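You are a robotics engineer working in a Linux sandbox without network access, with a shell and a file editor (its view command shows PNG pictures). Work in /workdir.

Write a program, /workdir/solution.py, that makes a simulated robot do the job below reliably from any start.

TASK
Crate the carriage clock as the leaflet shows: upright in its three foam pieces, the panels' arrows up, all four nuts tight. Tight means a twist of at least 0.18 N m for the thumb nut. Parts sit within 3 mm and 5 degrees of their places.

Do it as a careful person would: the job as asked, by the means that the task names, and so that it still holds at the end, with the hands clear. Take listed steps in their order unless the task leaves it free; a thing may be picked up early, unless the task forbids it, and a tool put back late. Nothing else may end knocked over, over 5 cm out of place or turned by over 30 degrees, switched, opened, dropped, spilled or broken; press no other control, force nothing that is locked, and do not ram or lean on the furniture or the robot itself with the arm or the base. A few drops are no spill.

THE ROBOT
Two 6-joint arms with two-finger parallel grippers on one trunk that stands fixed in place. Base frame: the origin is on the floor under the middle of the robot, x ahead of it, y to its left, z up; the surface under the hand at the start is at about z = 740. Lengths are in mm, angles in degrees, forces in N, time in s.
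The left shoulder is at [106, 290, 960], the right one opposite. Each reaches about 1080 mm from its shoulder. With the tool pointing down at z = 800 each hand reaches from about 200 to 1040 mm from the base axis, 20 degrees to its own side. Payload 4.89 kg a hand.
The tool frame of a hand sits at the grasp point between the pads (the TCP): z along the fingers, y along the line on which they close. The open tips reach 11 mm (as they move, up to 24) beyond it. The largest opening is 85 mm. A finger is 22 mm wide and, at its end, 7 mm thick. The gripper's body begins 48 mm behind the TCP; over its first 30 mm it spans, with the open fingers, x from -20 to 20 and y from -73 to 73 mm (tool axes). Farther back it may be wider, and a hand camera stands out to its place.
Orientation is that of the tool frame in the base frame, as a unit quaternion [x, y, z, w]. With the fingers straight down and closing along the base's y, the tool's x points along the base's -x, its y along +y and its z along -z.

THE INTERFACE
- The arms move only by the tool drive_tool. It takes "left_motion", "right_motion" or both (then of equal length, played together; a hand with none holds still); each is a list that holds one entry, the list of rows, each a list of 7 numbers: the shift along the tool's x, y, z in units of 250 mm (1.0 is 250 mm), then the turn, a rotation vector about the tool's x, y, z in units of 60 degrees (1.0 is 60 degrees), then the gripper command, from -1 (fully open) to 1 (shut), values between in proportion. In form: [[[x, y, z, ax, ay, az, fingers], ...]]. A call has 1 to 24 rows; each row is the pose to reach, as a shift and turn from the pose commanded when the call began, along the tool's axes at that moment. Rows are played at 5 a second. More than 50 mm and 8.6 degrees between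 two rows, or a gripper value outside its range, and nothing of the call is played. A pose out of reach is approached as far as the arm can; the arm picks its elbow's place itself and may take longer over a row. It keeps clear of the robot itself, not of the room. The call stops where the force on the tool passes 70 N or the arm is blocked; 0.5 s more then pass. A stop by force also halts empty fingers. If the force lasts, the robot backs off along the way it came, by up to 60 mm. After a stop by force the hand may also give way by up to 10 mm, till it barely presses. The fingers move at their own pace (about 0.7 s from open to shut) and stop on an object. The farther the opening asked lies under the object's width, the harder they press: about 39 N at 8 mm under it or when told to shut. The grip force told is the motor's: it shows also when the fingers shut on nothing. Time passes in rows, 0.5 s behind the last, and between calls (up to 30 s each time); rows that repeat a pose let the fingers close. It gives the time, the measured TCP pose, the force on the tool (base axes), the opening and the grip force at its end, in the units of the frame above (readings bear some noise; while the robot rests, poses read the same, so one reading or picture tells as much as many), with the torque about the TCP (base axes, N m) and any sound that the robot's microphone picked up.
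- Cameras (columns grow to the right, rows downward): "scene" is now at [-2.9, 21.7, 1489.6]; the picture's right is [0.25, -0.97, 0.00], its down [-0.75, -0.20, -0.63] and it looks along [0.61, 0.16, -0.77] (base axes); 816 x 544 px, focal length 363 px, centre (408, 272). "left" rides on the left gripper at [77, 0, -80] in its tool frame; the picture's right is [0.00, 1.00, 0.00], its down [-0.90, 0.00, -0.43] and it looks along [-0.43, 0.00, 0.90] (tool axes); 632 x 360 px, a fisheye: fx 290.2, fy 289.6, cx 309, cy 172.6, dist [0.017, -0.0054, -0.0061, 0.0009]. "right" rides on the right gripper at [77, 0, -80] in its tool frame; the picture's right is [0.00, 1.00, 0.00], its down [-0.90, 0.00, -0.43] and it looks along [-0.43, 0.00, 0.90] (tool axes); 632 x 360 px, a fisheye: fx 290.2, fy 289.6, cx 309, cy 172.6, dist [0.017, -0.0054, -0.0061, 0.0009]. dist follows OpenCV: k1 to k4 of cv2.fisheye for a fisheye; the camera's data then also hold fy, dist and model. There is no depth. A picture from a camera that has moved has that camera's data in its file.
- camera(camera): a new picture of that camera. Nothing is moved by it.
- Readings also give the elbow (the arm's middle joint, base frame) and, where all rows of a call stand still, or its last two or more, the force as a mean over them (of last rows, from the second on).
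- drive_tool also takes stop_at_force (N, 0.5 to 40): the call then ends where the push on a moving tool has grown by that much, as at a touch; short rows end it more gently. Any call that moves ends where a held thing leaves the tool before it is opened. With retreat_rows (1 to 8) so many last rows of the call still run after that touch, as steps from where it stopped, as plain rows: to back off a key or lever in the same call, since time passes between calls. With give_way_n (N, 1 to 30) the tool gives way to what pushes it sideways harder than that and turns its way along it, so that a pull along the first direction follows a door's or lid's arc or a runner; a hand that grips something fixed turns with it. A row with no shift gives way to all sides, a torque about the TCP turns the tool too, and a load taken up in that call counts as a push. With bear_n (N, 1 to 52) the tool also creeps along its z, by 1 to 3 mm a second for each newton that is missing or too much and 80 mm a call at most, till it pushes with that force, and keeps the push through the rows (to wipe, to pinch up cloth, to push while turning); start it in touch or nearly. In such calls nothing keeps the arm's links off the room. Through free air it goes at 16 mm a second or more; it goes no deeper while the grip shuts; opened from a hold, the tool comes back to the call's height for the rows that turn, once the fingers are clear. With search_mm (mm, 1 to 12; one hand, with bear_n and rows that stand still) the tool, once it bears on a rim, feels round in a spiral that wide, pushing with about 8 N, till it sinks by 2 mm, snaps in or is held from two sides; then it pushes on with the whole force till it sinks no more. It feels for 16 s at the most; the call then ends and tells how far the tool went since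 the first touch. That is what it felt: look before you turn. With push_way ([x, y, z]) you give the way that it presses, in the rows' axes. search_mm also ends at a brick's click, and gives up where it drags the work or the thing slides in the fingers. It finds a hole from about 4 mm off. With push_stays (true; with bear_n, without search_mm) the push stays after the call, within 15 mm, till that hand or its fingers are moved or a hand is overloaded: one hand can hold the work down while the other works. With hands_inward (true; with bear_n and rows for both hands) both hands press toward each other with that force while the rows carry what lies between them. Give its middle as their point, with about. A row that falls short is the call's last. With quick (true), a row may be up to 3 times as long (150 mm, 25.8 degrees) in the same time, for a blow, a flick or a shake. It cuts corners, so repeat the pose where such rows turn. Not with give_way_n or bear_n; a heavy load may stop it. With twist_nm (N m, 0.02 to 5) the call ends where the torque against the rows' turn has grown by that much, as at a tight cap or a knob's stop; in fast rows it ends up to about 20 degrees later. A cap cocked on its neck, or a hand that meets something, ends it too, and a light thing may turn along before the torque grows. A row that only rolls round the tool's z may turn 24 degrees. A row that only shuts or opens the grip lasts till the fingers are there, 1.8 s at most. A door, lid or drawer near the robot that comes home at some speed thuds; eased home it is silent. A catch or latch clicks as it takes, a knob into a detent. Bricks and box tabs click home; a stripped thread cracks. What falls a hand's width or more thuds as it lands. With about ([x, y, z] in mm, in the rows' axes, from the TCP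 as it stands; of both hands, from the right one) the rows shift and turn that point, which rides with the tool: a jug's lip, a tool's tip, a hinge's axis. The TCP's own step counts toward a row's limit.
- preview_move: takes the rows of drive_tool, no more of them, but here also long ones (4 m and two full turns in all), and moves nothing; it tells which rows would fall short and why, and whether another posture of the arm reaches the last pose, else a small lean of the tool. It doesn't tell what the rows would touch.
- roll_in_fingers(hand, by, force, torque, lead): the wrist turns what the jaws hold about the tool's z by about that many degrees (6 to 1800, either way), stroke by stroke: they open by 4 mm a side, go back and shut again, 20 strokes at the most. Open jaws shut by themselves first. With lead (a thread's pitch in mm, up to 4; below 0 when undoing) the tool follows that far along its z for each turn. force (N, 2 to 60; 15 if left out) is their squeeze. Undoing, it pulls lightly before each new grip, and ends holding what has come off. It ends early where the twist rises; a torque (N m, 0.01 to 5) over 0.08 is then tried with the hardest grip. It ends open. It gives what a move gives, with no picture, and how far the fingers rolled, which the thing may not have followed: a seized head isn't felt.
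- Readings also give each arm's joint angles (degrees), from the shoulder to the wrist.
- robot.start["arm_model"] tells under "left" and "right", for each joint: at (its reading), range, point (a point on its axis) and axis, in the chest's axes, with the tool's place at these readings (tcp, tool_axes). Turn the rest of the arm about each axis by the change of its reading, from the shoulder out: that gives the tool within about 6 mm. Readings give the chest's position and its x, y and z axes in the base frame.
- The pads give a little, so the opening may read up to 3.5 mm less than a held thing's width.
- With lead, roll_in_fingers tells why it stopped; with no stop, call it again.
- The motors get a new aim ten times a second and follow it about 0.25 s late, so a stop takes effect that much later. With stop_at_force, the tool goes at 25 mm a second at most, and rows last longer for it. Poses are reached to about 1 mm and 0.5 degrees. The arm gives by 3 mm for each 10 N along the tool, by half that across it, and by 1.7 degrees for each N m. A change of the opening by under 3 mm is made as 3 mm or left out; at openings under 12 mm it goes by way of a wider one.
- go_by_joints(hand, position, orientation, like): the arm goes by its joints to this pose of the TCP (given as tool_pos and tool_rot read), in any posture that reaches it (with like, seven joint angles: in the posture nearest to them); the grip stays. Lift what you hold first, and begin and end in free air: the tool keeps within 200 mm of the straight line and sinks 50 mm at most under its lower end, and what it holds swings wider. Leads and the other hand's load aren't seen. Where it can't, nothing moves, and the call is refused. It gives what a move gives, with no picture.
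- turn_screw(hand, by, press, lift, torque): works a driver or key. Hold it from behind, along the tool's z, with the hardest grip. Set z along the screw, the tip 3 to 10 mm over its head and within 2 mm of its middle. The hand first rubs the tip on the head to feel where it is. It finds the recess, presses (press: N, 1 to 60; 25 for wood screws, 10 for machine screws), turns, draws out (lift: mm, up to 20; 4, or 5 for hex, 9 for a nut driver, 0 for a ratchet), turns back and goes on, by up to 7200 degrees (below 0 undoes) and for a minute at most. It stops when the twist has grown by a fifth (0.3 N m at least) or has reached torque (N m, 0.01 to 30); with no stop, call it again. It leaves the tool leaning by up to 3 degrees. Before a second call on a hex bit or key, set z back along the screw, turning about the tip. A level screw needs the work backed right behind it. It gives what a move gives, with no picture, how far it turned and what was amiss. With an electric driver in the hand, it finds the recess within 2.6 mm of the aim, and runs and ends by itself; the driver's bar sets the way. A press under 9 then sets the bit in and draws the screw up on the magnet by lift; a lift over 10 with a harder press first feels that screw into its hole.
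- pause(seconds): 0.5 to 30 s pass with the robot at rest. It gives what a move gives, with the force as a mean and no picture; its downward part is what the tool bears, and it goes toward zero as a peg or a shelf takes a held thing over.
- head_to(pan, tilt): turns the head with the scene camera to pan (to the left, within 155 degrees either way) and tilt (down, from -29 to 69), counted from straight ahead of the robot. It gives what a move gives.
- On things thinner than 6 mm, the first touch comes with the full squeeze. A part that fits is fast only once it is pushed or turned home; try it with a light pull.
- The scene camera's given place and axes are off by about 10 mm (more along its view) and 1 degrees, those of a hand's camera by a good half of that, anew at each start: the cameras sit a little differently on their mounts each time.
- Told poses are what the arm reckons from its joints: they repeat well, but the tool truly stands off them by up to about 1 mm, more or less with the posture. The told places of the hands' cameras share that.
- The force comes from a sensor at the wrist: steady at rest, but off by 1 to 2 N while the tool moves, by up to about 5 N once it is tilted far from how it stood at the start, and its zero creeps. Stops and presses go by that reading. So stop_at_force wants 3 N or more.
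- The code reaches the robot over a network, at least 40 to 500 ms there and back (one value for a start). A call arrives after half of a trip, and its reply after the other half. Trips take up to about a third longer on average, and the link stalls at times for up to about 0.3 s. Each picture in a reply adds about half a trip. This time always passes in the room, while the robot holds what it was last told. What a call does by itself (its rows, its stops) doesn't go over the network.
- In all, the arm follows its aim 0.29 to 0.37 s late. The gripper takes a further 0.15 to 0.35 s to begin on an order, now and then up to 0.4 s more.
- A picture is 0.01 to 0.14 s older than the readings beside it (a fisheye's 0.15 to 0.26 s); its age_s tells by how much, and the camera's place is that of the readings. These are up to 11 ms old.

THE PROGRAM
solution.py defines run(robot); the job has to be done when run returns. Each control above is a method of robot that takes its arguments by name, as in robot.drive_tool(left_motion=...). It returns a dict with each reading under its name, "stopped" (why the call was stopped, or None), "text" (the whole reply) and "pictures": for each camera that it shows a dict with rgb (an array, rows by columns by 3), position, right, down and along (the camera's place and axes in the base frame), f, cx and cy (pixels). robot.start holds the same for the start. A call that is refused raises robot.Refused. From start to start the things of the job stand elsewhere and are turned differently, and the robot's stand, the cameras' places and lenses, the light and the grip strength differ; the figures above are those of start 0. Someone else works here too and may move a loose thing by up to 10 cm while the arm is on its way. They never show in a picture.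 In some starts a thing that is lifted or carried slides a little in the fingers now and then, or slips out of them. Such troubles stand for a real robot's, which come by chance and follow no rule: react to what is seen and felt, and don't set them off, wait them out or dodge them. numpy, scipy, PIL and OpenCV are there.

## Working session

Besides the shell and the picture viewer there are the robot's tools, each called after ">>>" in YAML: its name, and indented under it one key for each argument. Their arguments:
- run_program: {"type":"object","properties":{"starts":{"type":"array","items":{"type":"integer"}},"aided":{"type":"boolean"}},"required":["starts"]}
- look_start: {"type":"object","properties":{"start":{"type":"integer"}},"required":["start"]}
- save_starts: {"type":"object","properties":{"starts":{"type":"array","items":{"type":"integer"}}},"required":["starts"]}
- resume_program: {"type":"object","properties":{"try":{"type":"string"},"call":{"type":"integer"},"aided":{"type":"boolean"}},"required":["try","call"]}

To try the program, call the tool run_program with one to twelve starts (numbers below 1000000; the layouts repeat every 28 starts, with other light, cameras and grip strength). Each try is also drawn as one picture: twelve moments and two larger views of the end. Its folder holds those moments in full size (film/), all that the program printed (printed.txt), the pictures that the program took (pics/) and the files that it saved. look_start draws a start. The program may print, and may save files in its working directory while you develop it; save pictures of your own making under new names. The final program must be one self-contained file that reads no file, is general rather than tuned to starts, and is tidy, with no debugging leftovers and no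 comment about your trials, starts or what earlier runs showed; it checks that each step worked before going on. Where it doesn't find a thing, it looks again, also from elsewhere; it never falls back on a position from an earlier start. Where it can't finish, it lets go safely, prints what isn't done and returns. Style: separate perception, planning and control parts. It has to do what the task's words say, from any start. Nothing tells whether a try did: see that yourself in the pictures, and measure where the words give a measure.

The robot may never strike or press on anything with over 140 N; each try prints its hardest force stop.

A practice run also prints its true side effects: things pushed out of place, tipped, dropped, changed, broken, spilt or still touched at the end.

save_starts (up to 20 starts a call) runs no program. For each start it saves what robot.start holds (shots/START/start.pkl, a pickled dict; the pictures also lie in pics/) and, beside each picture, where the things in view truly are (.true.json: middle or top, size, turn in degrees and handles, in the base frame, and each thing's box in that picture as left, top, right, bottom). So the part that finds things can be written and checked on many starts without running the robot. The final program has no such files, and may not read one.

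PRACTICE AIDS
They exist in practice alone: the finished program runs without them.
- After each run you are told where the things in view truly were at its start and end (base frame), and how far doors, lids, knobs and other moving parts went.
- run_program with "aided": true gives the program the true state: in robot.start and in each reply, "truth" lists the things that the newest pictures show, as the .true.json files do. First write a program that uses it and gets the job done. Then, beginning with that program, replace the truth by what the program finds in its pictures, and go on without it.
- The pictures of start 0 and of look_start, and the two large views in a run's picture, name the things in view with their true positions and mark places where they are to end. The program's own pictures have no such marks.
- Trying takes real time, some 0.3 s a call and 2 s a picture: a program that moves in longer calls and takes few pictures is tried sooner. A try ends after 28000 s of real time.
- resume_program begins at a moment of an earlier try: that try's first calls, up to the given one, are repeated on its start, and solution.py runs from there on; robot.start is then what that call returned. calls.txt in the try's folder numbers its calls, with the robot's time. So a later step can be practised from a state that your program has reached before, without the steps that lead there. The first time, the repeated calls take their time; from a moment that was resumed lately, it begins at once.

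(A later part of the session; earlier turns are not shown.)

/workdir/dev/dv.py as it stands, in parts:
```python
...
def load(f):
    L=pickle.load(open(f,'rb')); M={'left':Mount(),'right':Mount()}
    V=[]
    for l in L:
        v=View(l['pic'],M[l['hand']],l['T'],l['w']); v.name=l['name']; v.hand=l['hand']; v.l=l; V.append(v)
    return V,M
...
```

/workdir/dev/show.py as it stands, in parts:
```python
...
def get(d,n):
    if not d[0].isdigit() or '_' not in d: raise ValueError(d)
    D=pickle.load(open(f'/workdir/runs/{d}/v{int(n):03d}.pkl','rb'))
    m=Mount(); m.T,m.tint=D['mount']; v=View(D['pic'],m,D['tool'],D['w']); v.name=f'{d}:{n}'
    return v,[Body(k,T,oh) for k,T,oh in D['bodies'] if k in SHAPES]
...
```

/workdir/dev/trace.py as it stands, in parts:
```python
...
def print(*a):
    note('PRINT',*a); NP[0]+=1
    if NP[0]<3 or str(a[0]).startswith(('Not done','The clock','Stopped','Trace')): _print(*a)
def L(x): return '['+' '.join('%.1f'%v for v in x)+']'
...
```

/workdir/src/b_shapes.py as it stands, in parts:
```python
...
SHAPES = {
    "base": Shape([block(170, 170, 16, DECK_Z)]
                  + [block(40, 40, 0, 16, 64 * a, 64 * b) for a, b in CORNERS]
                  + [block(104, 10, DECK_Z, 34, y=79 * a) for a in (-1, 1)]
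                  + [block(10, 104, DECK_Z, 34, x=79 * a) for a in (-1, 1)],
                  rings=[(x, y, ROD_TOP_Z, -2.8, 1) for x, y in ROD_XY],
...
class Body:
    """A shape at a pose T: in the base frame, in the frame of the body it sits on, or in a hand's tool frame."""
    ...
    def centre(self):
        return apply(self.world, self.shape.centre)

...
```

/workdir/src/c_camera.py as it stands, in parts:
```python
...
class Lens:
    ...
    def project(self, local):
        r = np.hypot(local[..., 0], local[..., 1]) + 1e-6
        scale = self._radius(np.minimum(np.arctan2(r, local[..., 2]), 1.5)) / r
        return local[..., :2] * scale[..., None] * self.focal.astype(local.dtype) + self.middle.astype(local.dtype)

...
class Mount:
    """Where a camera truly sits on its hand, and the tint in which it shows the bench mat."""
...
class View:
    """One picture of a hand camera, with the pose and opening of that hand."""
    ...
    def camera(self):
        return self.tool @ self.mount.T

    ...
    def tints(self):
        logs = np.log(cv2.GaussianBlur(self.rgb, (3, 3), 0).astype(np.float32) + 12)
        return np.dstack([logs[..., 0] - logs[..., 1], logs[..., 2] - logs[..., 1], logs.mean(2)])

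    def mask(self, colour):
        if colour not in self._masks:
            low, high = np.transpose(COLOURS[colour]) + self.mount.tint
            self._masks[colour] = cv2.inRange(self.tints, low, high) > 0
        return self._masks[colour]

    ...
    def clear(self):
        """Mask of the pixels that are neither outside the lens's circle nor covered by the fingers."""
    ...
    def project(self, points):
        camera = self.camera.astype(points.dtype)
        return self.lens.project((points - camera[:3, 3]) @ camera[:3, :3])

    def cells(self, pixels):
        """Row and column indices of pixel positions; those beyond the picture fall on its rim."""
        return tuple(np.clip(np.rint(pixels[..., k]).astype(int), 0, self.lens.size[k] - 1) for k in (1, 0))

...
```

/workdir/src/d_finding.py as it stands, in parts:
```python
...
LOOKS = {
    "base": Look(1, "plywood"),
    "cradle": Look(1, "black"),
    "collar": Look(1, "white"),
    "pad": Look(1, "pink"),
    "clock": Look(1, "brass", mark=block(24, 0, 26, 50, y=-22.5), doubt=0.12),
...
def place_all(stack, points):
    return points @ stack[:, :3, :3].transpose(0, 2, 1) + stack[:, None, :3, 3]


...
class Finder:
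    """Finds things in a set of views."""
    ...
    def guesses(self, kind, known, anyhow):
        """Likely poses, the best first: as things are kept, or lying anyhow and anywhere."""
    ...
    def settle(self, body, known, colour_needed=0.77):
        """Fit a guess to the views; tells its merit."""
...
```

```bash
cd /workdir && for d in runs/021_*; do echo $d $(ls -A $d | wc -l); done; ls -la runs/020_start70 | head; ls -la runs/019_start70 | head -8; ls runs/019_start70 | wc -l; du -sh runs; ls -la /tmp/src_021 src solution.py; df -h /workdir | tail -1; nproc
```

```text
runs/021_start67 0
runs/021_start71 0
runs/021_start72 0
runs/021_start74 0
runs/021_start75 0
runs/021_start76 0
runs/021_start77 0
runs/021_start79 0
runs/021_start81 0
runs/021_start82 0
runs/021_start83 0
runs/021_start86 0
total 32056
drwxr-xr-x   2 agent agent   4096 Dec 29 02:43 .
drwxr-xr-x 105 agent agent   4096 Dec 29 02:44 ..
-rw-r--r--   1 agent agent  10954 Jan  1  1970 calls.txt
-rw-r--r--   1 agent agent  14636 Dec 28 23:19 log.txt
-rw-r--r--   1 agent agent     58 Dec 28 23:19 printed.txt
-rw-r--r--   1 agent agent 121730 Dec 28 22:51 solution.py
-rw-r--r--   1 agent agent 156776 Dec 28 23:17 state_12.pkl
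-rw-r--r--   1 agent agent 156775 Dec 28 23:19 state_end.pkl
-rw-r--r--   1 agent agent 687338 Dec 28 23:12 v001.pkl
total 120852
drwxr-xr-x   2 agent agent   4096 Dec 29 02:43 .
drwxr-xr-x 105 agent agent   4096 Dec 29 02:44 ..
-rw-r--r--   1 agent agent  12464 Jan  1  1970 calls.txt
-rw-r--r--   1 agent agent  83123 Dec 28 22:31 log.txt
-rw-r--r--   1 agent agent     67 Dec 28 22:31 printed.txt
-rw-r--r--   1 agent agent 118608 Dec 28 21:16 solution.py
-rw-r--r--   1 agent agent 157457 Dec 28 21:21 state_00.pkl
199
4.2G	runs
-rw-r--r-- 1 agent agent 121675 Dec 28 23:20 solution.py

/tmp/src_021:
total 8
drwxr-xr-x 2 agent agent 4096 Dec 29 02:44 .
drwxrwxrwt 8 root  root  4096 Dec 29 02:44 ..

src:
total 140
drwxr-xr-x 2 agent agent  4096 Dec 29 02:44 .
drwxr-xr-x 8 agent agent  4096 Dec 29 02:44 ..
-rw-r--r-- 1 agent agent  4841 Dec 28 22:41 a_geometry.py
-rw-r--r-- 1 agent agent 11358 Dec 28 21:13 b_shapes.py
-rw-r--r-- 1 agent agent 18381 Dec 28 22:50 c_camera.py
-rw-r--r-- 1 agent agent 16731 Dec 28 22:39 d_finding.py
-rw-r--r-- 1 agent agent 11500 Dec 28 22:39 e_scene.py
-rw-r--r-- 1 agent agent  4622 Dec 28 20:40 f_reach.py
-rw-r--r-- 1 agent agent  6690 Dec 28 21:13 g_grasps.py
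-rw-r--r-- 1 agent agent 15233 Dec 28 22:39 h_planner.py
-rw-r--r-- 1 agent agent  6555 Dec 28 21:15 i_control.py
-rw-r--r-- 1 agent agent 20282 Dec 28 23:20 j_job.py
/dev/vda        252G  5.9G   76G   8% /
2
```

```bash
cd /workdir && cp src/*.py /tmp/src_021/ && du -sh runs/* | awk '{print $2, $1}' | sed 's/runs\///' | tr '\n' ';' ; rm -rf runs/006_* runs/007_* runs/008_* runs/009_* runs/012_* runs/013_* runs/014_* runs/015_* runs/016_* runs/017_* runs/018_*; du -sh runs; cat /tmp/cfg.py; dev/mk
```

```text
003_start0 15M;004_start11 20M;004_start12 20M;005_start0 18M;005_start1 18M;005_start10 18M;005_start11 18M;005_start2 18M;005_start3 18M;005_start4 18M;005_start5 18M;005_start6 18M;005_start7 18M;005_start8 18M;005_start9 18M;006_start12 68M;006_start9 69M;007_start9 15M;008_start9 1.9M;009_start9 1.4M;010_start12 14M;010_start13 14M;010_start14 18M;010_start15 16M;010_start16 16M;010_start17 14M;010_start18 14M;010_start19 16M;010_start20 14M;010_start21 16M;010_start22 14M;010_start23 18M;011_start24 14M;011_start25 16M;011_start26 16M;011_start27 14M;011_start28 16M;011_start29 16M;011_start30 16M;011_start31 18M;011_start32 18M;011_start34 16M;011_start35 16M;011_start36 18M;012_start1 29M;012_start12 32M;012_start14 62M;012_start23 70M;012_start6 73M;012_start9 70M;013_start0 1.3M;013_start1 1.3M;013_start12 1.3M;013_start13 1.3M;013_start14 1.3M;013_start17 1.3M;013_start22 1.3M;013_start24 1.3M;013_start3 1.3M;013_start5 1.3M;013_start6 1.3M;013_start9 1.3M;014_start5 24M;015_start0 132M;015_start1 91M;015_start12 118M;015_start13 182M;015_start14 143M;015_start17 140M;015_start22 135M;015_start24 127M;015_start3 98M;015_start5 97M;015_start6 121M;015_start9 92M;016_start5 11M;017_start17 4.9M;018_start17 37M;019_start56 137M;019_start57 125M;019_start58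 158M;019_start59 135M;019_start60 113M;019_start61 103M;019_start63 134M;019_start64 135M;019_start65 109M;019_start66 161M;019_start69 105M;019_start70 119M;020_start70 32M;021_start67 4.0K;021_start71 4.0K;021_start72 4.0K;021_start74 4.0K;021_start75 4.0K;021_start76 4.0K;021_start77 4.0K;021_start79 4.0K;021_start81 4.0K;021_start82 4.0K;021_start83 4.0K;021_start86 4.0K;2.2G	runs
STOP=99; RESUME=''
built 2533 lines
```

>>> run_program:
  starts: [74,79,82,83,86]

```text
start 74: the program ran to its end; ended at 1780 s after 540 calls; force stops 0; side effects: none; picture: runs/022_start74/film.png
truly, at the start (base frame, mm): crate base middle [625.0, 95.0, 826.0], turned -90.0 degrees; foam cradle middle [559.0, 306.0, 757.0], turned -89.0 degrees; foam collar middle [723.0, 390.0, 767.0], turned 5.0 degrees; foam pad middle [558.0, 516.0, 750.0], turned 170.0 degrees; carriage clock middle [679.0, 235.0, 778.0], turned 114.0 degrees; corner post middle [504.0, -87.0, 803.0], turned 19.0 degrees; side panel middle [478.0, -318.0, 800.0], turned -91.0 degrees; corner post middle [831.0, -145.0, 795.0], turned -1.0 degrees; side panel middle [518.0, -319.0, 800.0], turned -91.0 degrees; corner post middle [563.0, -101.0, 803.0], turned 155.0 degrees; side panel middle [558.0, -319.0, 800.0], turned -91.0 degrees; corner post middle [577.0, -39.0, 795.0], turned 97.0 degrees; side panel middle [598.0, -320.0, 800.0], turned -91.0 degrees; crate top middle [764.0, -270.0, 750.0], turned -89.0 degrees; clamp bar middle [641.0, -95.0, 746.0], turned -85.0 degrees; clamp bar middle [688.0, -90.0, 746.0], turned -90.0 degrees
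truly, at the end (base frame, mm): crate base middle [624.0, 95.0, 826.0], turned -91.0 degrees; corner post middle [691.0, 25.0, 821.0], turned 92.0 degrees; side panel middle [555.0, 97.0, 820.0], turned 89.0 degrees; corner post middle [554.0, 27.0, 821.0], turned -2.0 degrees; side panel middle [621.0, 26.0, 820.0], turned 179.0 degrees; corner post middle [557.0, 164.0, 821.0], turned -92.0 degrees; crate top middle [625.0, 94.0, 886.0], turned -91.0 degrees; clamp bar middle [556.0, 96.0, 888.0], turned 89.0 degrees; clamp bar middle [692.0, 94.0, 888.0], turned 89.0 degrees; thumb nut middle [691.0, 26.0, 901.0], turned 106.0 degrees; thumb nut middle [555.0, 28.0, 901.0], turned -24.0 degrees; thumb nut middle [692.0, 162.0, 901.0], turned 56.0 degrees; thumb nut middle [557.0, 164.0, 901.0], turned 68.0 degrees; label middle [584.0, -725.0, 815.0], turned -90.0 degrees; white lead middle [569.0, 740.0, 742.0]; label feeder middle [621.0, -725.0, 777.0], turned -90.0 degrees
The clock is crated.

start 79: the program ran to its end; ended at 513 s after 252 calls; force stops 0; side effects: none; picture: runs/022_start79/film.png
truly, at the start (base frame, mm): crate base middle [525.0, 145.0, 826.0], turned -90.0 degrees; foam cradle middle [495.0, 341.0, 757.0], turned -83.0 degrees; foam collar middle [654.0, 543.0, 767.0], turned -29.0 degrees; foam pad middle [436.0, 497.0, 750.0], turned -173.0 degrees; carriage clock middle [650.0, 406.0, 778.0], turned 98.0 degrees; corner post middle [394.0, 78.0, 755.0], turned 177.0 degrees; side panel middle [435.0, -258.0, 800.0], turned -92.0 degrees; corner post middle [363.0, -154.0, 795.0], turned 176.0 degrees; side panel middle [475.0, -260.0, 800.0], turned -92.0 degrees; corner post middle [542.0,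 -151.0, 760.0], turned 88.0 degrees; side panel middle [515.0, -261.0, 800.0], turned -92.0 degrees; corner post middle [442.0, -43.0, 803.0], turned -8.0 degrees; side panel middle [559.0, -267.0, 800.0], turned -92.0 degrees; crate top middle [713.0, -201.0, 750.0], turned 83.0 degrees; clamp bar middle [537.0, -49.0, 746.0], turned -89.0 degrees; clamp bar middle [588.0, -40.0, 746.0], turned -90.0 degrees
truly, at the end (base frame, mm): crate base middle [524.0, 145.0, 826.0], turned -90.0 degrees; foam cradle middle [524.0, 144.0, 783.0], turned -91.0 degrees; foam collar middle [524.0, 146.0, 827.0], turned -90.0 degrees; foam pad middle [436.0, 497.0, 750.0], turned -173.0 degrees; carriage clock middle [524.0, 145.0, 816.0], turned -90.0 degrees; corner post middle [394.0, 78.0, 755.0], turned 177.0 degrees; side panel middle [435.0, -258.0, 800.0], turned -92.0 degrees; corner post middle [592.0, 214.0, 821.0], turned 180.0 degrees; side panel middle [475.0, -260.0, 800.0], turned -92.0 degrees; corner post middle [456.0, 214.0, 821.0], turned -90.0 degrees; side panel middle [515.0, -261.0, 800.0], turned -92.0 degrees; corner post middle [591.0, 77.0, 821.0], turned 90.0 degrees; side panel middle [559.0, -267.0, 800.0], turned -92.0 degrees; crate top middle [713.0, -201.0, 750.0], turned 83.0 degrees; clamp bar middle [537.0, -49.0, 746.0], turned -89.0 degrees; clamp bar middle [588.0, -40.0, 746.0], turned -90.0 degrees
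post: no way was found to take the post
post: no way was found to take the post
Stopped: the post could not be put in.
Not done: post, panel, panel, panel, panel, pad, top, bar, bar, nut, nut, nut, nut

start 82: the program ran to its end; ended at 1992 s after 608 calls; force stops 0; side effects: none; picture: runs/022_start82/film.png
truly, at the start (base frame, mm): crate base middle [575.0, 145.0, 826.0], turned -90.0 degrees; foam cradle middle [498.0, 355.0, 757.0], turned -86.0 degrees; foam collar middle [721.0, 518.0, 767.0], turned -128.0 degrees; foam pad middle [497.0, 517.0, 750.0], turned -106.0 degrees; carriage clock middle [642.0, 336.0, 778.0], turned 171.0 degrees; corner post middle [460.0, -28.0, 803.0], turned -10.0 degrees; side panel middle [449.0, -218.0, 800.0], turned -92.0 degrees; corner post middle [439.0, 119.0, 795.0], turned -39.0 degrees; side panel middle [489.0, -219.0, 800.0], turned -92.0 degrees; corner post middle [510.0, -94.0, 803.0], turned 89.0 degrees; side panel middle [529.0, -220.0, 800.0], turned -92.0 degrees; corner post middle [591.0, 6.0, 767.0], turned -17.0 degrees; side panel middle [569.0, -222.0, 800.0], turned -92.0 degrees; crate top middle [764.0, -203.0, 750.0], turned -98.0 degrees; clamp bar middle [580.0, -40.0, 746.0], turned -90.0 degrees; clamp bar middle [635.0, -83.0, 746.0], turned -94.0 degrees
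truly, at the end (base frame, mm): crate base middle [569.0, 146.0, 826.0], turned -92.0 degrees; corner post middle [635.0, 75.0, 821.0], turned 88.0 degrees; side panel middle [501.0, 148.0, 820.0], turned -92.0 degrees; corner post middle [504.0, 216.0, 821.0], turned -92.0 degrees; side panel middle [568.0, 77.0, 820.0], turned 178.0 degrees; corner post middle [500.0, 80.0, 821.0], turned 88.0 degrees; crate top middle [570.0, 145.0, 886.0], turned -92.0 degrees; clamp bar middle [637.0, 144.0, 888.0], turned -92.0 degrees; clamp bar middle [502.0, 147.0, 888.0], turned -92.0 degrees; thumb nut middle [499.0, 80.0, 901.0], turned 88.0 degrees; thumb nut middle [635.0, 76.0, 901.0], turned -64.0 degrees; thumb nut middle [503.0, 216.0, 901.0], turned -128.0 degrees; thumb nut middle [639.0, 212.0, 901.0], turned -160.0 degrees; label middle [534.0, -675.0, 815.0], turned -90.0 degrees; label feeder middle [571.0, -675.0, 777.0], turned -90.0 degrees; yellow lead middle [519.0, 684.0, 742.0]
The clock is crated.

start 83: the program ran to its end; ended at 1838 s after 499 calls; force stops 0; side effects: none; picture: runs/022_start83/film.png
truly, at the start (base frame, mm): crate base middle [525.0, 195.0, 826.0], turned -90.0 degrees; foam cradle middle [444.0, 383.0, 757.0], turned -97.0 degrees; foam collar middle [702.0, 556.0, 767.0], turned 139.0 degrees; foam pad middle [417.0, 600.0, 750.0], turned 56.0 degrees; carriage clock middle [583.0, 334.0, 778.0], turned 92.0 degrees; corner post middle [350.0, -30.0, 795.0], turned -97.0 degrees; side panel middle [364.0, -215.0, 800.0], turned -92.0 degrees; corner post middle [405.0, 63.0, 795.0], turned -67.0 degrees; side panel middle [404.0, -217.0, 800.0], turned -92.0 degrees; corner post middle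 [472.0, -48.0, 803.0], turned 90.0 degrees; side panel middle [444.0, -218.0, 800.0], turned -92.0 degrees; corner post middle [581.0, -162.0, 795.0], turned 64.0 degrees; side panel middle [484.0, -220.0, 800.0], turned -92.0 degrees; crate top middle [727.0, -161.0, 750.0], turned 109.0 degrees; clamp bar middle [537.0, 8.0, 746.0], turned -94.0 degrees; clamp bar middle [591.0, -7.0, 746.0], turned -90.0 degrees
truly, at the end (base frame, mm): crate base middle [522.0, 192.0, 826.0], turned -93.0 degrees; side panel middle [453.0, 193.0, 820.0], turned -92.0 degrees; corner post middle [456.0, 263.0, 821.0], turned -93.0 degrees; corner post middle [586.0, 120.0, 821.0], turned 88.0 degrees; side panel middle [519.0, 124.0, 820.0], turned 178.0 degrees; corner post middle [451.0, 126.0, 821.0], turned -1.0 degrees; crate top middle [521.0, 191.0, 886.0], turned -93.0 degrees; clamp bar middle [590.0, 188.0, 888.0], turned 87.0 degrees; clamp bar middle [455.0, 194.0, 888.0], turned -93.0 degrees; thumb nut middle [587.0, 121.0, 901.0], turned 43.0 degrees; thumb nut middle [593.0, 257.0, 901.0], turned -16.0 degrees; thumb nut middle [457.0, 263.0, 901.0], turned 88.0 degrees; thumb nut middle [451.0, 127.0, 901.0], turned 90.0 degrees; label middle [484.0, -625.0, 815.0], turned -90.0 degrees; label feeder middle [521.0, -625.0, 777.0], turned -90.0 degrees; yellow lead middle [469.0, 734.0, 742.0]
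bar: the bar left the fingers
The clock is crated.

start 86: the program ran to its end; ended at 1864 s after 549 calls; force stops 0; side effects: none; picture: runs/022_start86/film.png
truly, at the start (base frame, mm): crate base middle [575.0, 45.0, 826.0], turned -90.0 degrees; foam cradle middle [483.0, 257.0, 757.0], turned -92.0 degrees; foam collar middle [678.0, 453.0, 767.0], turned -111.0 degrees; foam pad middle [489.0, 438.0, 750.0], turned -100.0 degrees; carriage clock middle [744.0, 303.0, 778.0], turned -23.0 degrees; corner post middle [399.0, -145.0, 795.0], turned 175.0 degrees; side panel middle [433.0, -336.0, 800.0], turned -95.0 degrees; corner post middle [441.0, -194.0, 803.0], turned 0.0 degrees; side panel middle [473.0, -340.0, 800.0], turned -95.0 degrees; corner post middle [602.0, -194.0, 767.0], turned -89.0 degrees; side panel middle [513.0, -343.0, 800.0], turned -95.0 degrees; corner post middle [529.0, -73.0, 795.0], turned -176.0 degrees; side panel middle [553.0, -346.0, 800.0], turned -95.0 degrees; crate top middle [706.0, -324.0, 750.0], turned -89.0 degrees; clamp bar middle [580.0, -140.0, 746.0], turned -90.0 degrees; clamp bar middle [638.0, -140.0, 746.0], turned -90.0 degrees
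truly, at the end (base frame, mm): crate base middle [574.0, 44.0, 826.0], turned -91.0 degrees; corner post middle [506.0, 112.0, 821.0], turned -91.0 degrees; corner post middle [642.0, -25.0, 821.0], turned 90.0 degrees; corner post middle [505.0, -23.0, 821.0], turned 0.0 degrees; side panel middle [505.0, 45.0, 820.0], turned -91.0 degrees; side panel middle [574.0, -24.0, 820.0], turned 179.0 degrees; crate top middle [575.0, 45.0, 886.0], turned -91.0 degrees; clamp bar middle [507.0, 44.0, 888.0], turned -90.0 degrees; clamp bar middle [643.0, 42.0, 888.0], turned -90.0 degrees; thumb nut middle [642.0, -24.0, 901.0], turned -116.0 degrees; thumb nut middle [506.0, -23.0, 901.0], turned -1.0 degrees; thumb nut middle [507.0, 113.0, 901.0], turned 67.0 degrees; thumb nut middle [643.0, 111.0, 901.0], turned 68.0 degrees; label middle [534.0, -775.0, 815.0], turned -90.0 degrees; label feeder middle [571.0, -775.0, 777.0], turned -90.0 degrees; white lead middle [519.0, 690.0, 742.0]
The clock is crated.
```

```bash
cd /workdir; grep -v "^   #\|view " runs/022_start79/log.txt | cut -c1-220 | tail -60
```

```text
  off 1.5 [ 0.33  1.06 -0.39]
  height -0.21
  crate [np.float64(0.74)] 754 [ 0.65  0.29 -0.03 -0.05 -0.1   0.13]
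  track post [0.63, 0.58, 0.58] [ 0.79  0.    0.17  0.02 -0.74  0.1 ]
  seated post 0.65 False [ 0.02 -0.6   0.    0.   -0.    0.34]
===== 4 post call 148 t 306.1 real 898
== plan post left slot [441 -42 804] tilt 0 lean 0 heading -98 open 48 48 cost 2.33
  track post [0.79] [-0.2  -0.21 -1.26  0.02 -0.03 -0.14]
  track post [0.84] [-0.07 -0.11 -0.02  0.02  0.02  0.34]
  short [ 0.09  0.07 -0.27  0.21 -0.28  0.22]
  load post [0.77 0.82 0.62 0.77] [-0.59 -0.36 -0.27 -0.32  0.09 -0.05]
  load post [0.74 0.72 0.57 0.67] [-0.03 -0.04 -0.    0.    0.   -0.  ]
  crate [np.float64(0.8)] 628 [-0.46 -0.79  0.08 -0.09 -0.02  0.15]
  off 1.9 [ -1.33   0.71 -10.61]
  load post [0.76 0.74 0.73 0.69] [ 0.   -0.02 -0.   -0.    0.   -0.  ]
  crate [np.float64(0.8)] 630 [ 0.16  0.23  0.35 -0.02 -0.04  0.05]
  off 0.6 [ 0.3  -0.02  0.17]
  height -0.37
  crate [np.float64(0.74)] 770 [-0.03  0.08  0.14 -0.05  0.02 -0.05]
  track post [0.67, 0.66, 0.66] [ 0.59  0.55 -0.92  0.94 -0.76  0.14]
  seated post 0.62 False [-0.5   0.36 -0.   -0.   -0.    0.37]
===== 5 post call 168 t 355.0 real 1025
== plan post right bench [ 540. -430.  795.] [ 541 -150  761] tilt 90 lean -50 heading 8 open 48 48 cost 13.89
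  crate [np.float64(0.75)] 1213 [-0.15  0.71 -0.2   0.14 -0.05 -0.14]
  track post [0.87] [-1.23 -1.04 -0.76  0.12  0.27 -0.64]
  track post [0.9] [ 0.34 -0.29 -0.21  0.01 -0.38  0.61]
  short [-0.45  0.33 -0.59 -0.09  0.34  0.24]
  load post [0.84 0.85 0.82 0.8 ] [-0.17 -0.31  0.07  0.19  0.11 -0.05]
  load post [0.84 0.85 0.83 0.79] [-0.42 -0.26  0.53  0.03  0.24  0.27]
  stands [ 0.53 -0.44  0.48]
== plan post right slot [ 540 -430  795] tilt 0 lean 0 heading 60 open 48 48 cost 6.41
  track post [0.86] [ 0.79 -1.52 -0.05 -0.01  0.01  0.72]
  track post [0.87] [ 0.08 -0.02  0.12 -0.01  0.01 -0.16]
  short [-0.08 -0.35 -0.33  0.06 -0.37 -0.37]
  load post [0.77 0.84 0.82 0.78] [-0.33 -0.13 -0.12 -0.4   0.07  0.07]
  load post [0.83 0.82 0.8  0.76] [-0.07 -0.05 -0.    0.    0.   -0.  ]
  crate [np.float64(0.75)] 940 [-0.68 -0.32 -0.17 -0.01 -0.05 -0.  ]
  off 1.48 [ -0.51   1.12 -10.6 ]
  load post [0.82 0.82 0.8  0.77] [-0.02 -0.02 -0.    0.    0.   -0.  ]
  crate [np.float64(0.76)] 929 [-0.08 -0.16 -0.17  0.   -0.04 -0.05]
  off 0.61 [ 0.07  0.26 -0.61]
  height 0.31
  crate [np.float64(0.75)] 982 [ 0.28 -0.45  0.02 -0.02 -0.07 -0.31]
  track post [0.81] [-0.15 -0.17  0.08 -0.22  0.11 -0.42]
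  seated post 0.8 False [-0.6  -1.   -0.   -0.    0.    0.34]
===== 6 post call 211 t 463.2 real 1345
FOUND lacking {} low [('panel', 0.57, (563, -268, 801)), ('post', np.float64(0.47), (502, -260, 766))]
PRINT post: no way was found to take the post
PRINT post: no way was found to take the post
PRINT post: no way was found to take the post
PRINT post: no way was found to take the post
PRINT post: no way was found to take the post
PRINT post: no way was found to take the post
PRINT post: no way was found to take the post
PRINT post: no way was found to take the post
PRINT post: no way was found to take the post
PRINT post: no way was found to take the post
PRINT Stopped: the post could not be put in.
PRINT Not done: post, panel, panel, panel, panel, pad, top, bar, bar, nut, nut, nut, nut
END t 513.2 real 1512
```

```bash
cd /workdir && cat dev/show.py dev/tplan.py; sed -n 1,200p dev/dv.py | grep -n "^def \|^class "
```

```text
"""show.py RUNDIR n1 n2 ... [-s scale] [-c cols] [-r 1 raw] [-x crop]: overlay dumps into /tmp/a.png"""
from dv import *
def get(d,n):
    if not d[0].isdigit() or '_' not in d: raise ValueError(d)
    D=pickle.load(open(f'/workdir/runs/{d}/v{int(n):03d}.pkl','rb'))
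    m=Mount(); m.T,m.tint=D['mount']; v=View(D['pic'],m,D['tool'],D['w']); v.name=f'{d}:{n}'
    return v,[Body(k,T,oh) for k,T,oh in D['bodies'] if k in SHAPES]
if __name__=='__main__':
    a=sys.argv[1:]; o={'-s':'1.5','-c':'2','-r':'0','-x':''}
    for k in o:
        if k in a: i=a.index(k); o[k]=a[i+1]; del a[i:i+2]
    ims=[];d=None
    for n in a:
        if '_' in n: d=n.replace('_','_start') if 'start' not in n else n; continue
        v,B=get(d,n); ims.append(overlay(v,B if o['-r']=='0' else [],float(o['-s']),eval(o['-x']) if o['-x'] else None))
    grid(ims,'/tmp/a.png',int(o['-c']))
"""tplan.py layouts [-v]: dry-run the planner on stored scenes"""
from tscene import *
from h_planner import *
st=pickle.load(open('/workdir/shots/0/start.pkl','rb'))
CH={h:Chain(st['arm_model'][h],pose(st['chest position'],np.transpose(st['chest axes']))) for h in ('left','right')}
def lean(T): return np.linalg.norm(lean_of(T))
def check(P,side,a,b,load,w):
    bad=[]; pts=P.route(side,a,b,load); path=[]; s=a
    for g in pts: path+=leg(s,g,CH[side].turn_between(s,g),45); s=g
    n=sum(CH[side].solve(t) is None for t in path)
    if n: bad.append('IK%d'%n)
    return bad
def dry(s,verbose):
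    sc=load_scene(s); P=Planner(sc,CH); busy=None; out=[]; t0=time.time()
    cur={'left':tool_pose((400,700,1080)),'right':tool_pose((400,-700,1080))}
    def do(p):
        nonlocal busy
        goal=sc.base.T@p.slot.T@p.goal if p.slot else p.goal; place=goal@p.grasp.T
        bad=check(P,p.side,cur[p.side],backed(p.pick,95),None,0)
        sc.bodies.remove(p.part); over=shifted(place,UP*((p.slot.entry if p.slot else 0)+15))
        bad+=check(P,p.side,shifted(p.pick,UP*30),over,Body(p.part.kind,inv(p.grasp.T),True),0)
        txt='%s%s:%s c%.0f l%.0f/%.0f h%.0f/%.0f o%d/%d%s'%('' if p.slot else '^' if abs(goal[2,2])>.9 else '_',p.part.kind,p.side[0],P.cost,lean(p.pick),lean(place),heading_of(p.pick),heading_of(place),p.opening_in,p.opening_out,' '+' '.join(bad) if bad else '')
        if verbose or bad or (not p.slot and (p.part.kind!='nut' or P.cost>9)) or P.cost>16 or lean(place)>12: out.append(txt)
        sc.bodies.append(p.part); cur[p.side]=shifted(place,UP*70); busy=p.side
        if p.slot: p.part.T,p.part.sits_on=p.slot.T,sc.base
        else: p.part.T=set_down(p.part.kind,goal[None])[0][0]
    for b in P.in_the_way():
        P.cost,p=P.by_way_of_bench([b],busy)
        if p: do(p)
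        else: out.append('!!CANNOT CLEAR %s'%b.kind)
    for slot in leaflet():
        for k in range(3):
            parts=sc.loose(slot.kind)
            if not parts: break
            p=P.next_move(parts,slot,busy)
            if p is None: out.append('!!NO PLAN %s %s'%(slot.kind,slot.T[:2,3])); break
            do(p)
            if p.slot: break
    print(s,'%.0fs'%(time.time()-t0),np.int_(sc.base.T[:2,3]),' | '.join(out),flush=True)
if __name__=='__main__':
    for s in sys.argv[1:]:
        if s!='-v': dry(int(s),'-v' in sys.argv)
6:def truth_list(s):
11:def truth_bodies(tl,tilted=False):
18:def load(f):
24:def overlay(v,bodies,sc=2,crop=None,others=()):
36:def grid(ims,out,cols=2):
41:def rect(v,T,half,res=0.25,dots=10):
50:def dims(ms,kind):
69:def lens_check(ms,B,M):
```

```bash
cd /workdir && grep -n "FOUND\|=====\|END" runs/022_start79/log.txt | cut -c1-200; grep -n "FOUND\|END" runs/022_start{74,82,83,86}/log.txt | cut -c1-220; cat > dev/near.py <<'EOF'
"""near.py RUN x y [n0 n1]: list views that show a point"""
from show import *
import glob
d=sys.argv[1].replace('_','_start'); p=np.array([float(sys.argv[2]),float(sys.argv[3]),760.]); a,b=(int(sys.argv[4]),int(sys.argv[5])) if len(sys.argv)>4 else (1,999)
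for f in sorted(glob.glob(f'/workdir/runs/{d}/v*.pkl')):
    n=int(f[-7:-4])
    if a<=n<=b:
        v,B=get(d,n); px=v.project(p[None])
        if v.clear[v.cells(px)][0] and np.linalg.norm(p-v.camera[:3,3])<520: print(n,np.int_(px[0]),int(np.linalg.norm(p-v.camera[:3,3])),end=' | ')
EOF
dev/py dev/near.py 022_79 394 78
```

```text
38:FOUND lacking {'post': 1} low [('panel', 0.57, (561, -269, 801))]
76:FOUND lacking {'post': 1} low [('panel', 0.57, (563, -266, 801))]
77:===== 0 cradle call 74 t 107.3 real 362
113:===== 1 clock call 93 t 170.2 real 519
148:===== 2 collar call 112 t 217.8 real 652
182:===== 3 post call 130 t 260.3 real 755
216:===== 4 post call 148 t 306.1 real 898
252:===== 5 post call 168 t 355.0 real 1025
319:===== 6 post call 211 t 463.2 real 1345
361:FOUND lacking {} low [('panel', 0.57, (563, -268, 801)), ('post', np.float64(0.47), (502, -260, 766))]
374:END t 513.2 real 1512
runs/022_start74/log.txt:38:FOUND lacking {'post': 1} low []
runs/022_start74/log.txt:76:FOUND lacking {} low []
runs/022_start74/log.txt:896:END t 1780.0 real 6091
runs/022_start82/log.txt:38:FOUND lacking {'nut': 1} low []
runs/022_start82/log.txt:920:FOUND lacking {} low []
runs/022_start82/log.txt:981:END t 1992.0 real 6987
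runs/022_start83/log.txt:38:FOUND lacking {} low []
runs/022_start83/log.txt:561:FOUND lacking {} low []
runs/022_start83/log.txt:854:END t 1837.5 real 6150
runs/022_start86/log.txt:38:FOUND lacking {} low [('clock', np.float64(0.53), (743, 302, 777)), ('post', np.float64(0.57), (601, -195, 767))]
runs/022_start86/log.txt:931:END t 1863.5 real 6935
2 [337 115] 393 | 4 [334  94] 409 | 13 [115 104] 512 | 14 [470 103] 478 | 15 [113 124] 501 | 16 [474 123] 464 | 17 [234 117] 403 | 19 [236  96] 420 | 26 [386  41] 403 | 28 [369  26] 418 | 41 [290 110] 378 | 43 [305  94] 395 | 45 [388  24] 439 | 49 [231  32] 289 | 59 [422  53] 326 | 60 [490  64] 216 | 61 [471  59] 239 | 65 [193 170] 360 | 66 [173 200] 304 | 67 [174 201] 307 | 68 [510 142] 356 | 69 [542 163] 318 | 70 [497 133] 376 | 76 [235   5] 299 | 80 [239  38] 306 | 81 [445  58] 448 | 82 [462  61] 401 | 83 [406 105] 426 | 88 [265 193] 440 | 89 [265 197] 431 | 90 [255 241] 351 | 92 [289 107] 399 | 94 [304  92] 416 | 96 [385  28] 456 | 104 [386 191] 487 | 106 [377 208] 472 | 107 [247 190] 427 | 109 [236 174] 443 | 111 [165 109] 486 | 
```

```bash
cd /workdir && dev/py dev/show.py 022_79 2 17 26 49 60 66 -s 1.1 -c 2
```

```text
(no output)
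```

View /tmp/a.png

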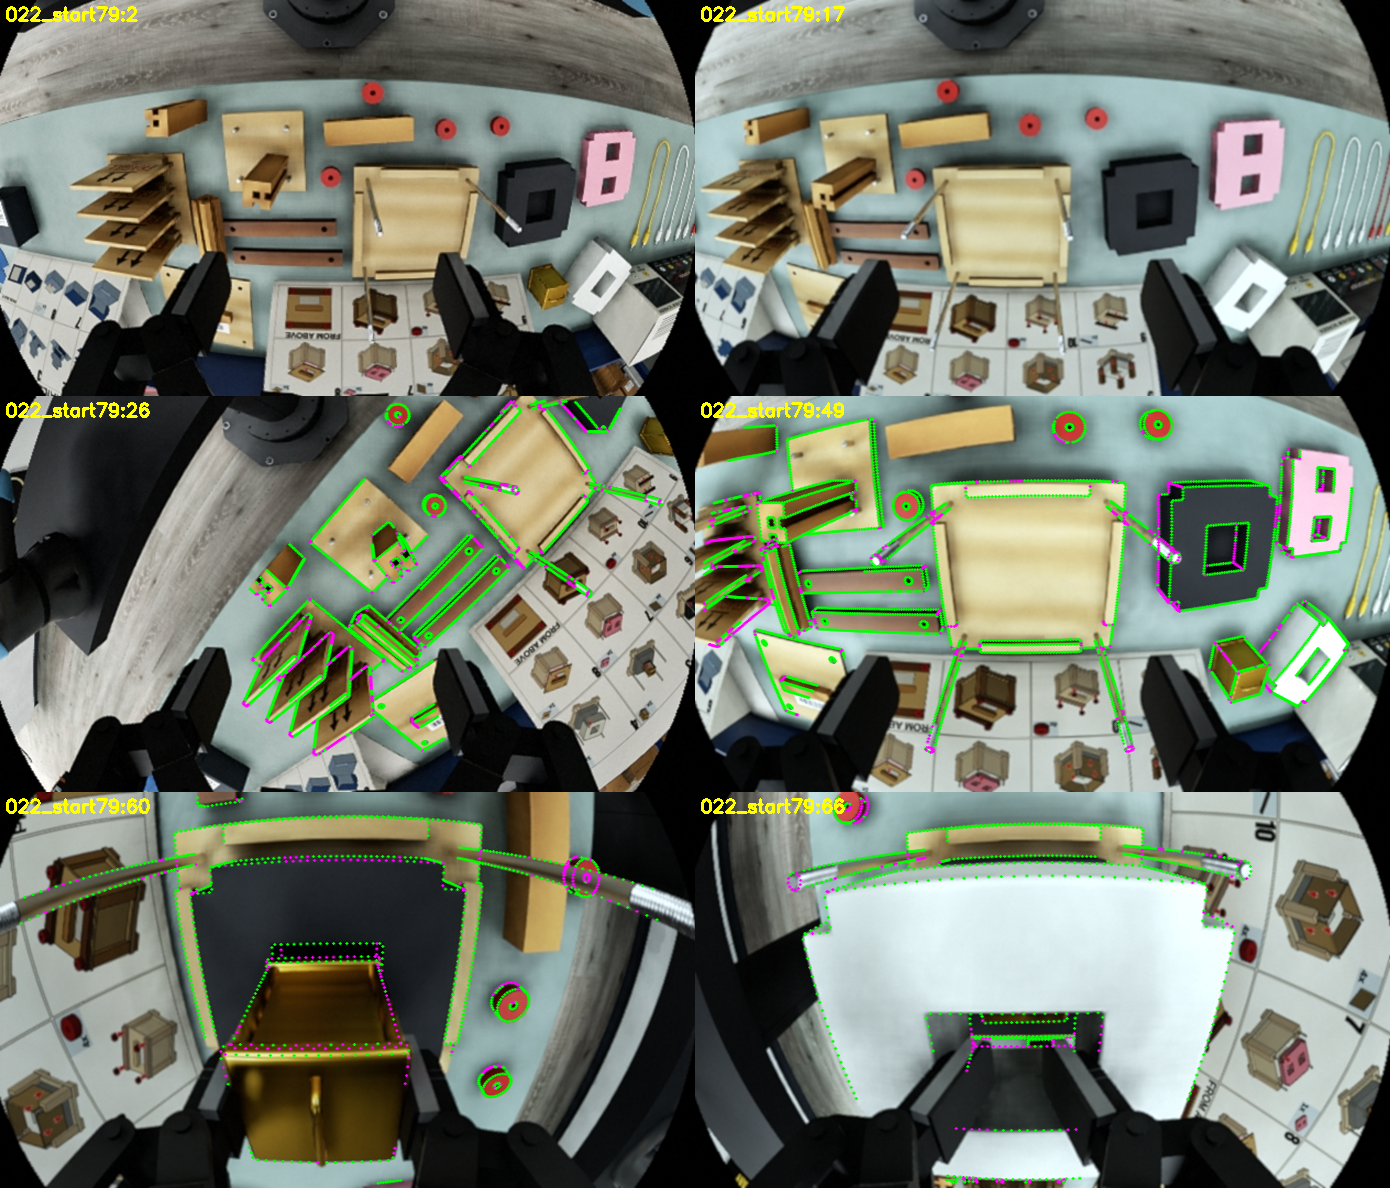

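```bash
cd /workdir && cat > dev/tmiss.py <<'EOF'
"""tmiss.py RUN kind n0 n1 x y z: why is a thing not found"""
from show import *
import d_finding
from d_finding import *
d=sys.argv[1].replace('_','_start'); kind=sys.argv[2]; a,b=int(sys.argv[3]),int(sys.argv[4]); p=np.array(list(map(float,sys.argv[5:8])))
st=pickle.load(open(f'/workdir/runs/{d}/state_00.pkl','rb'))
def views_of(d,a,b,st):
    M={}
    for h,(T,t) in st['mounts'].items(): M[h]=Mount(); M[h].T,M[h].tint=T,t
    hands={int(l.split()[1]):{'l':'left','r':'right'}[l.split()[2]] for l in open(f'/workdir/runs/{d}/log.txt') if l.startswith('  view')}
    V=[]
    for n in range(a,b+1):
        D=pickle.load(open(f'/workdir/runs/{d}/v{n:03d}.pkl','rb')); v=View(D['pic'],M[hands[n]],D['tool'],D['w']); v.name=n; V.append(v)
    return V
V=views_of(d,a,b,st)
known=[Body(k,T) for k,T,_ in st['bodies']]; known=[k for k in known if np.linalg.norm(k.centre-p)>15]
F=Finder(V); L=F.lines; near=np.linalg.norm(L.mean(1)-p,axis=1)<62
print(np.int_(L[near]).reshape(-1,6))
for v in V:
    px=v.project(p[None]+(0,0,15))
    if v.clear[v.cells(px)][0]: print(v.name,np.int_(px[0]),(v.tints[v.cells(px)][0]-v.mount.tint).round(2),v.mask(LOOKS[kind].colour)[v.cells(px)][0])
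G=F.guesses(kind,known,False); dist=np.linalg.norm(place_all(G,SHAPES[kind].centre[None])[:,0]-p,axis=1); print(len(G),np.flatnonzero(dist<12)[:10])
for k in np.flatnonzero(dist<12)[:4]:
    B=Body(kind,G[k]); print(k,F.settle(B,known),B.support,B.centre)
EOF
dev/py dev/tmiss.py 022_79 post 1 24 394 78 755
```

```text
[[439  94 764 439  56 764]
 [440  59 768 458  60 766]
 [438  95 761 439  62 764]
 [402 133 771 374 131 771]
 [412  26 768 404 132 769]
 [438 115 759 439  52 765]
 [400 133 770 382 131 767]
 [374 129 769 381  23 768]
 [374 125 770 381  23 768]
 [382  20 770 411  22 769]
 [438  99 764 438  51 764]
 [411  27 768 403 125 767]
 [410  50 770 404 132 770]
 [373 130 771 381  28 771]
 [373 128 769 380  41 769]
 [438 182 752 438  58 766]
 [439  93 767 439  60 767]
 [411  26 769 404 143 771]
 [411  40 775 403 129 766]
 [375 111 770 380  40 770]
 [373 128 769 381  14 768]
 [411  37 769 408  71 770]
 [411  32 771 404 131 770]
 [357  70 754 340  68 753]
 [439  89 768 439  52 764]
 [386  20 768 415  22 768]
 [411  39 770 405 105 768]
 [439  91 771 438  50 762]
 [412  49 773 405 139 773]
 [404 136 742 414  12 748]
 [372 139 769 378  63 768]
 [373 129 770 378  67 769]
 [410  44 769 405 133 771]
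 [375 113 767 379  52 767]
 [407  89 770 404 124 766]
 [406 133 769 375 131 770]
 [374 119 770 378  66 770]
 [376  92 771 382  22 772]
 [408  71 769 404 137 771]
 [408  71 770 405 126 773]
 [373 126 768 376  89 771]
 [404 135 742 408  82 745]
 [405 132 746 412  15 740]
 [412  55 801 411  92 822]
 [408  81 743 412  23 740]
 [361  73 749 358  92 759]
 [412  62 801 411  94 816]
 [404 131 743 411  31 740]
 [397  72 821 410  28 775]
 [409  25 738 381  21 741]
 [373 134 770 380  48 769]
 [411  19 767 407  88 769]
 [411  25 769 407  94 770]
 [378  73 771 380  39 768]
 [377  70 769 382  23 772]
 [371  38 738 357  97 771]
 [361  75 750 357  95 760]
 [406  61 740 401 118 736]
 [406 130 747 413  25 743]
 [362  70 754 336  68 753]
 [365  63 752 356  99 762]
 [365 108 740 364 128 738]
 [360  76 747 359  94 767]
 [405 122 742 415  19 749]]
1 [ 26 137] [ 0.28 -0.42  5.21] True
2 [335 119] [ 0.31 -0.47  5.05] True
3 [ 30 119] [ 0.27 -0.42  5.19] True
4 [333  96] [ 0.32 -0.5   5.09] True
11 [106  12] [ 0.33 -0.45  5.13] True
12 [467   5] [ 0.36 -0.54  4.9 ] True
13 [103 106] [ 0.32 -0.45  5.1 ] True
14 [469 105] [ 0.35 -0.51  4.93] True
15 [100 127] [ 0.3  -0.45  5.17] True
16 [472 127] [ 0.35 -0.49  4.9 ] True
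17 [224 119] [ 0.29 -0.46  5.13] True
18 [562 132] [ 0.34 -0.51  5.03] True
19 [226  95] [ 0.33 -0.48  5.12] True
20 [558 115] [ 0.38 -0.52  4.85] True
22 [556  34] [ 0.4  -0.52  4.81] True
637 [ 41 167 273 344 345 351 384 439 523 526]
41 0.7737674842481308 0.7737674842481308 [392.8   77.55 755.83]
167 0.7747416107812916 0.7747416107812916 [392.8   77.55 755.83]
273 0.7747345052343643 0.7747345052343643 [392.8   77.55 755.83]
344 0.7727561439326729 0.7727561439326729 [393.25  77.58 755.85]
```

```bash
cd /workdir && for k in cradle clock collar pad top bar; do echo "--- $k"; for f in runs/019_*/log.txt runs/022_*/log.txt; do grep "seated $k" $f | sed "s/  seated $k//; s/False//; s/np.False_//" | awk -v n=$(echo $f | sed 's/.*start//; s/\/.*//') '{gsub(/[\[\]]/," "); printf "%s:%s(%s,%s,%s) ", n,$1,$2,$3,$7}'; done; echo; done; grep -h PRINT runs/022_*/log.txt runs/019_*/log.txt | sort | uniq -c | sort -rn
```

```text
--- cradle
56:0.72(-0.23,-0.04,-0.03) 57:0.69(0.35,0.38,0.13) 58:0.77(-0.18,0.13,0.37) 59:0.73(-0.06,0.24,-0.29) 60:0.76(0.99,-0.11,0.14) 61:0.75(0.1,0.27,0.3) 63:0.78(-0.37,-0.37,-0.05) 64:0.77(0.3,0.36,-0.33) 65:0.74(-0.51,0.03,0.12) 66:0.76(-0.11,-0.19,0.16) 69:0.76(0.14,0.47,0.08) 70:0.8(0.08,-0.33,-0.3) 74:0.7(-0.18,-0.29,0.15) 79:0.76(0.63,-0.18,-0.35) 82:0.65(0.18,-0.16,-0.14) 83:0.7(0.24,-0.15,0.12) 86:0.78(0.08,0.48,0.2) 
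--- clock
56:0.6(0.74,-0.42,-0.02) 57:0.58(-0.22,0.02,0.1) 58:0.58(0.52,-0.11,-0.67) 59:0.52(0.44,-0.19,-0.14) 60:0.56(1.5,-0.81,-1.18) 61:0.6(-0.17,-0.44,-0.41) 63:0.51(True,0.38,0.) 63:0.64(0.07,-0.58,-0.34) 64:0.54(-0.37,0.29,0.37) 65:0.55(-0.48,0.08,0.35) 66:0.41(True,-0.28,-0.) 66:0.63(-0.24,-1.16,-0.05) 69:0.52(-0.46,0.26,0.4) 70:0.58(0.17,-0.3,0.04) 74:0.5(True,-0.62,-0.) 74:0.57(0.68,0.78,-0.48) 79:0.49(-0.53,-0.37,0.23) 82:0.57(0.43,-0.51,0.09) 83:0.52(-0.45,0.51,-0.19) 86:0.57(0.22,0.15,-1.08) 
--- collar
56:0.83(0.38,-0.06,0.28) 57:0.81(0.29,0.46,-0.08) 58:0.84(0.22,0.47,0.33) 59:0.85(-0.47,-0.51,0.05) 60:0.85(0.29,-0.46,-0.17) 61:0.88(0.05,-0.73,0.21) 63:0.86(0.43,0.35,-0.07) 64:0.86(0.01,-0.38,0.13) 65:0.83(0.14,0.2,-0.03) 66:0.87(-0.24,-0.25,0.07) 69:0.85(0.68,0.7,0.08) 70:0.85(-0.43,-0.26,0.01) 74:0.85(-0.44,0.51,0.34) 79:0.83(-0.25,-0.04,-0.31) 82:0.85(1.03,0.57,0.05) 83:0.83(-0.26,-0.06,0.18) 86:0.85(-0.58,0.3,0.34) 
--- pad
56:0.82(0.26,-0.02,0.03) 57:0.8(0.46,-0.04,-0.09) 60:0.8(0.13,-0.12,0.12) 61:0.8(-0.01,-0.62,-0.21) 65:0.71(-0.45,0.37,0.1) 69:0.84(0.12,0.08,-0.26) 70:0.82(0.7,0.74,-0.47) 74:0.79(-0.17,-0.15,0.01) 82:0.83(-0.54,-0.3,0.25) 83:0.75(0.15,0.06,-0.14) 86:0.82(0.14,-0.22,-0.3) 
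--- top
56:0.72(0.36,0.04,0.19) 57:0.73(0.49,0.08,0.44) 60:0.74(1.12,0.71,0.1) 61:0.75(0.5,0.67,-0.05) 65:0.74(0.29,-0.69,-0.12) 69:0.72(0.74,0.14,-0.01) 70:0.72(0.63,0.84,-0.1) 74:0.72(0.48,0.98,0.08) 82:0.71(0.04,1.17,-0.34) 83:0.72(1.02,-0.56,-0.18) 86:0.66(0.03,0.18,-0.25) 
--- bar
56:0.71(0.77,0.24,-0.27) 56:0.8(0.65,-0.38,0.05) 57:0.76(-0.77,0.51,0.21) 57:0.82(0.63,0.76,-0.19) 60:0.73(0.83,0.35,-0.52) 60:0.84(0.15,0.46,-0.09) 61:0.77(0.68,-0.42,-0.44) 61:0.85(0.28,-0.41,-0.21) 65:0.75(-0.01,0.08,-0.42) 65:0.82(-0.34,0.02,0.04) 69:0.79(0.54,0.6,0.01) 69:0.78(0.12,0.38,-0.32) 70:0.67(-0.86,0.28,-0.11) 70:0.79(0.02,-0.17,-0.21) 74:0.81(0.,0.09,-0.34) 74:0.85(-0.37,0.06,-0.53) 82:0.75(-0.06,0.08,0.21) 82:0.71(0.76,0.48,0.15) 83:0.82(0.23,0.32,-0.05) 83:0.75(0.13,-0.12,0.03) 86:0.76(0.52,0.39,0.32) 86:0.77(0.44,0.4,0.19) 
     43 PRINT panel: the panel did not go in
     11 PRINT The clock is crated.
     10 PRINT post: no way was found to take the post
      8 PRINT panel: the panel lies otherwise than planned
      5 PRINT Stopped: the panel could not be put in.
      2 PRINT cradle: the fingers did not get to the cradle
      2 PRINT bar: the bar left the fingers
      2 PRINT Not done: panel, panel, pad, top, bar, bar, nut, nut, nut, nut
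      2 PRINT Not done: panel, pad, top, bar, bar, nut, nut, nut, nut
      1 PRINT panel: the panel is not where it was
      1 PRINT panel: something is in the panel's way
      1 PRINT panel: no way was found to take the panel
      1 PRINT pad: the fingers did not get to the pad
      1 PRINT cradle: the fingers did not close on the cradle
      1 PRINT clock: the clock lies otherwise than planned
      1 PRINT clock: the clock is not where it was
      1 PRINT bar: the fingers did not get to the bar
      1 PRINT Stopped: the post could not be put in.
      1 PRINT Not done: post, panel, panel, panel, panel, pad, top, bar, bar, nut, nut, nut, nut
      1 PRINT Not done: panel, panel, panel, pad, top, bar, bar, nut, nut, nut, nut
```

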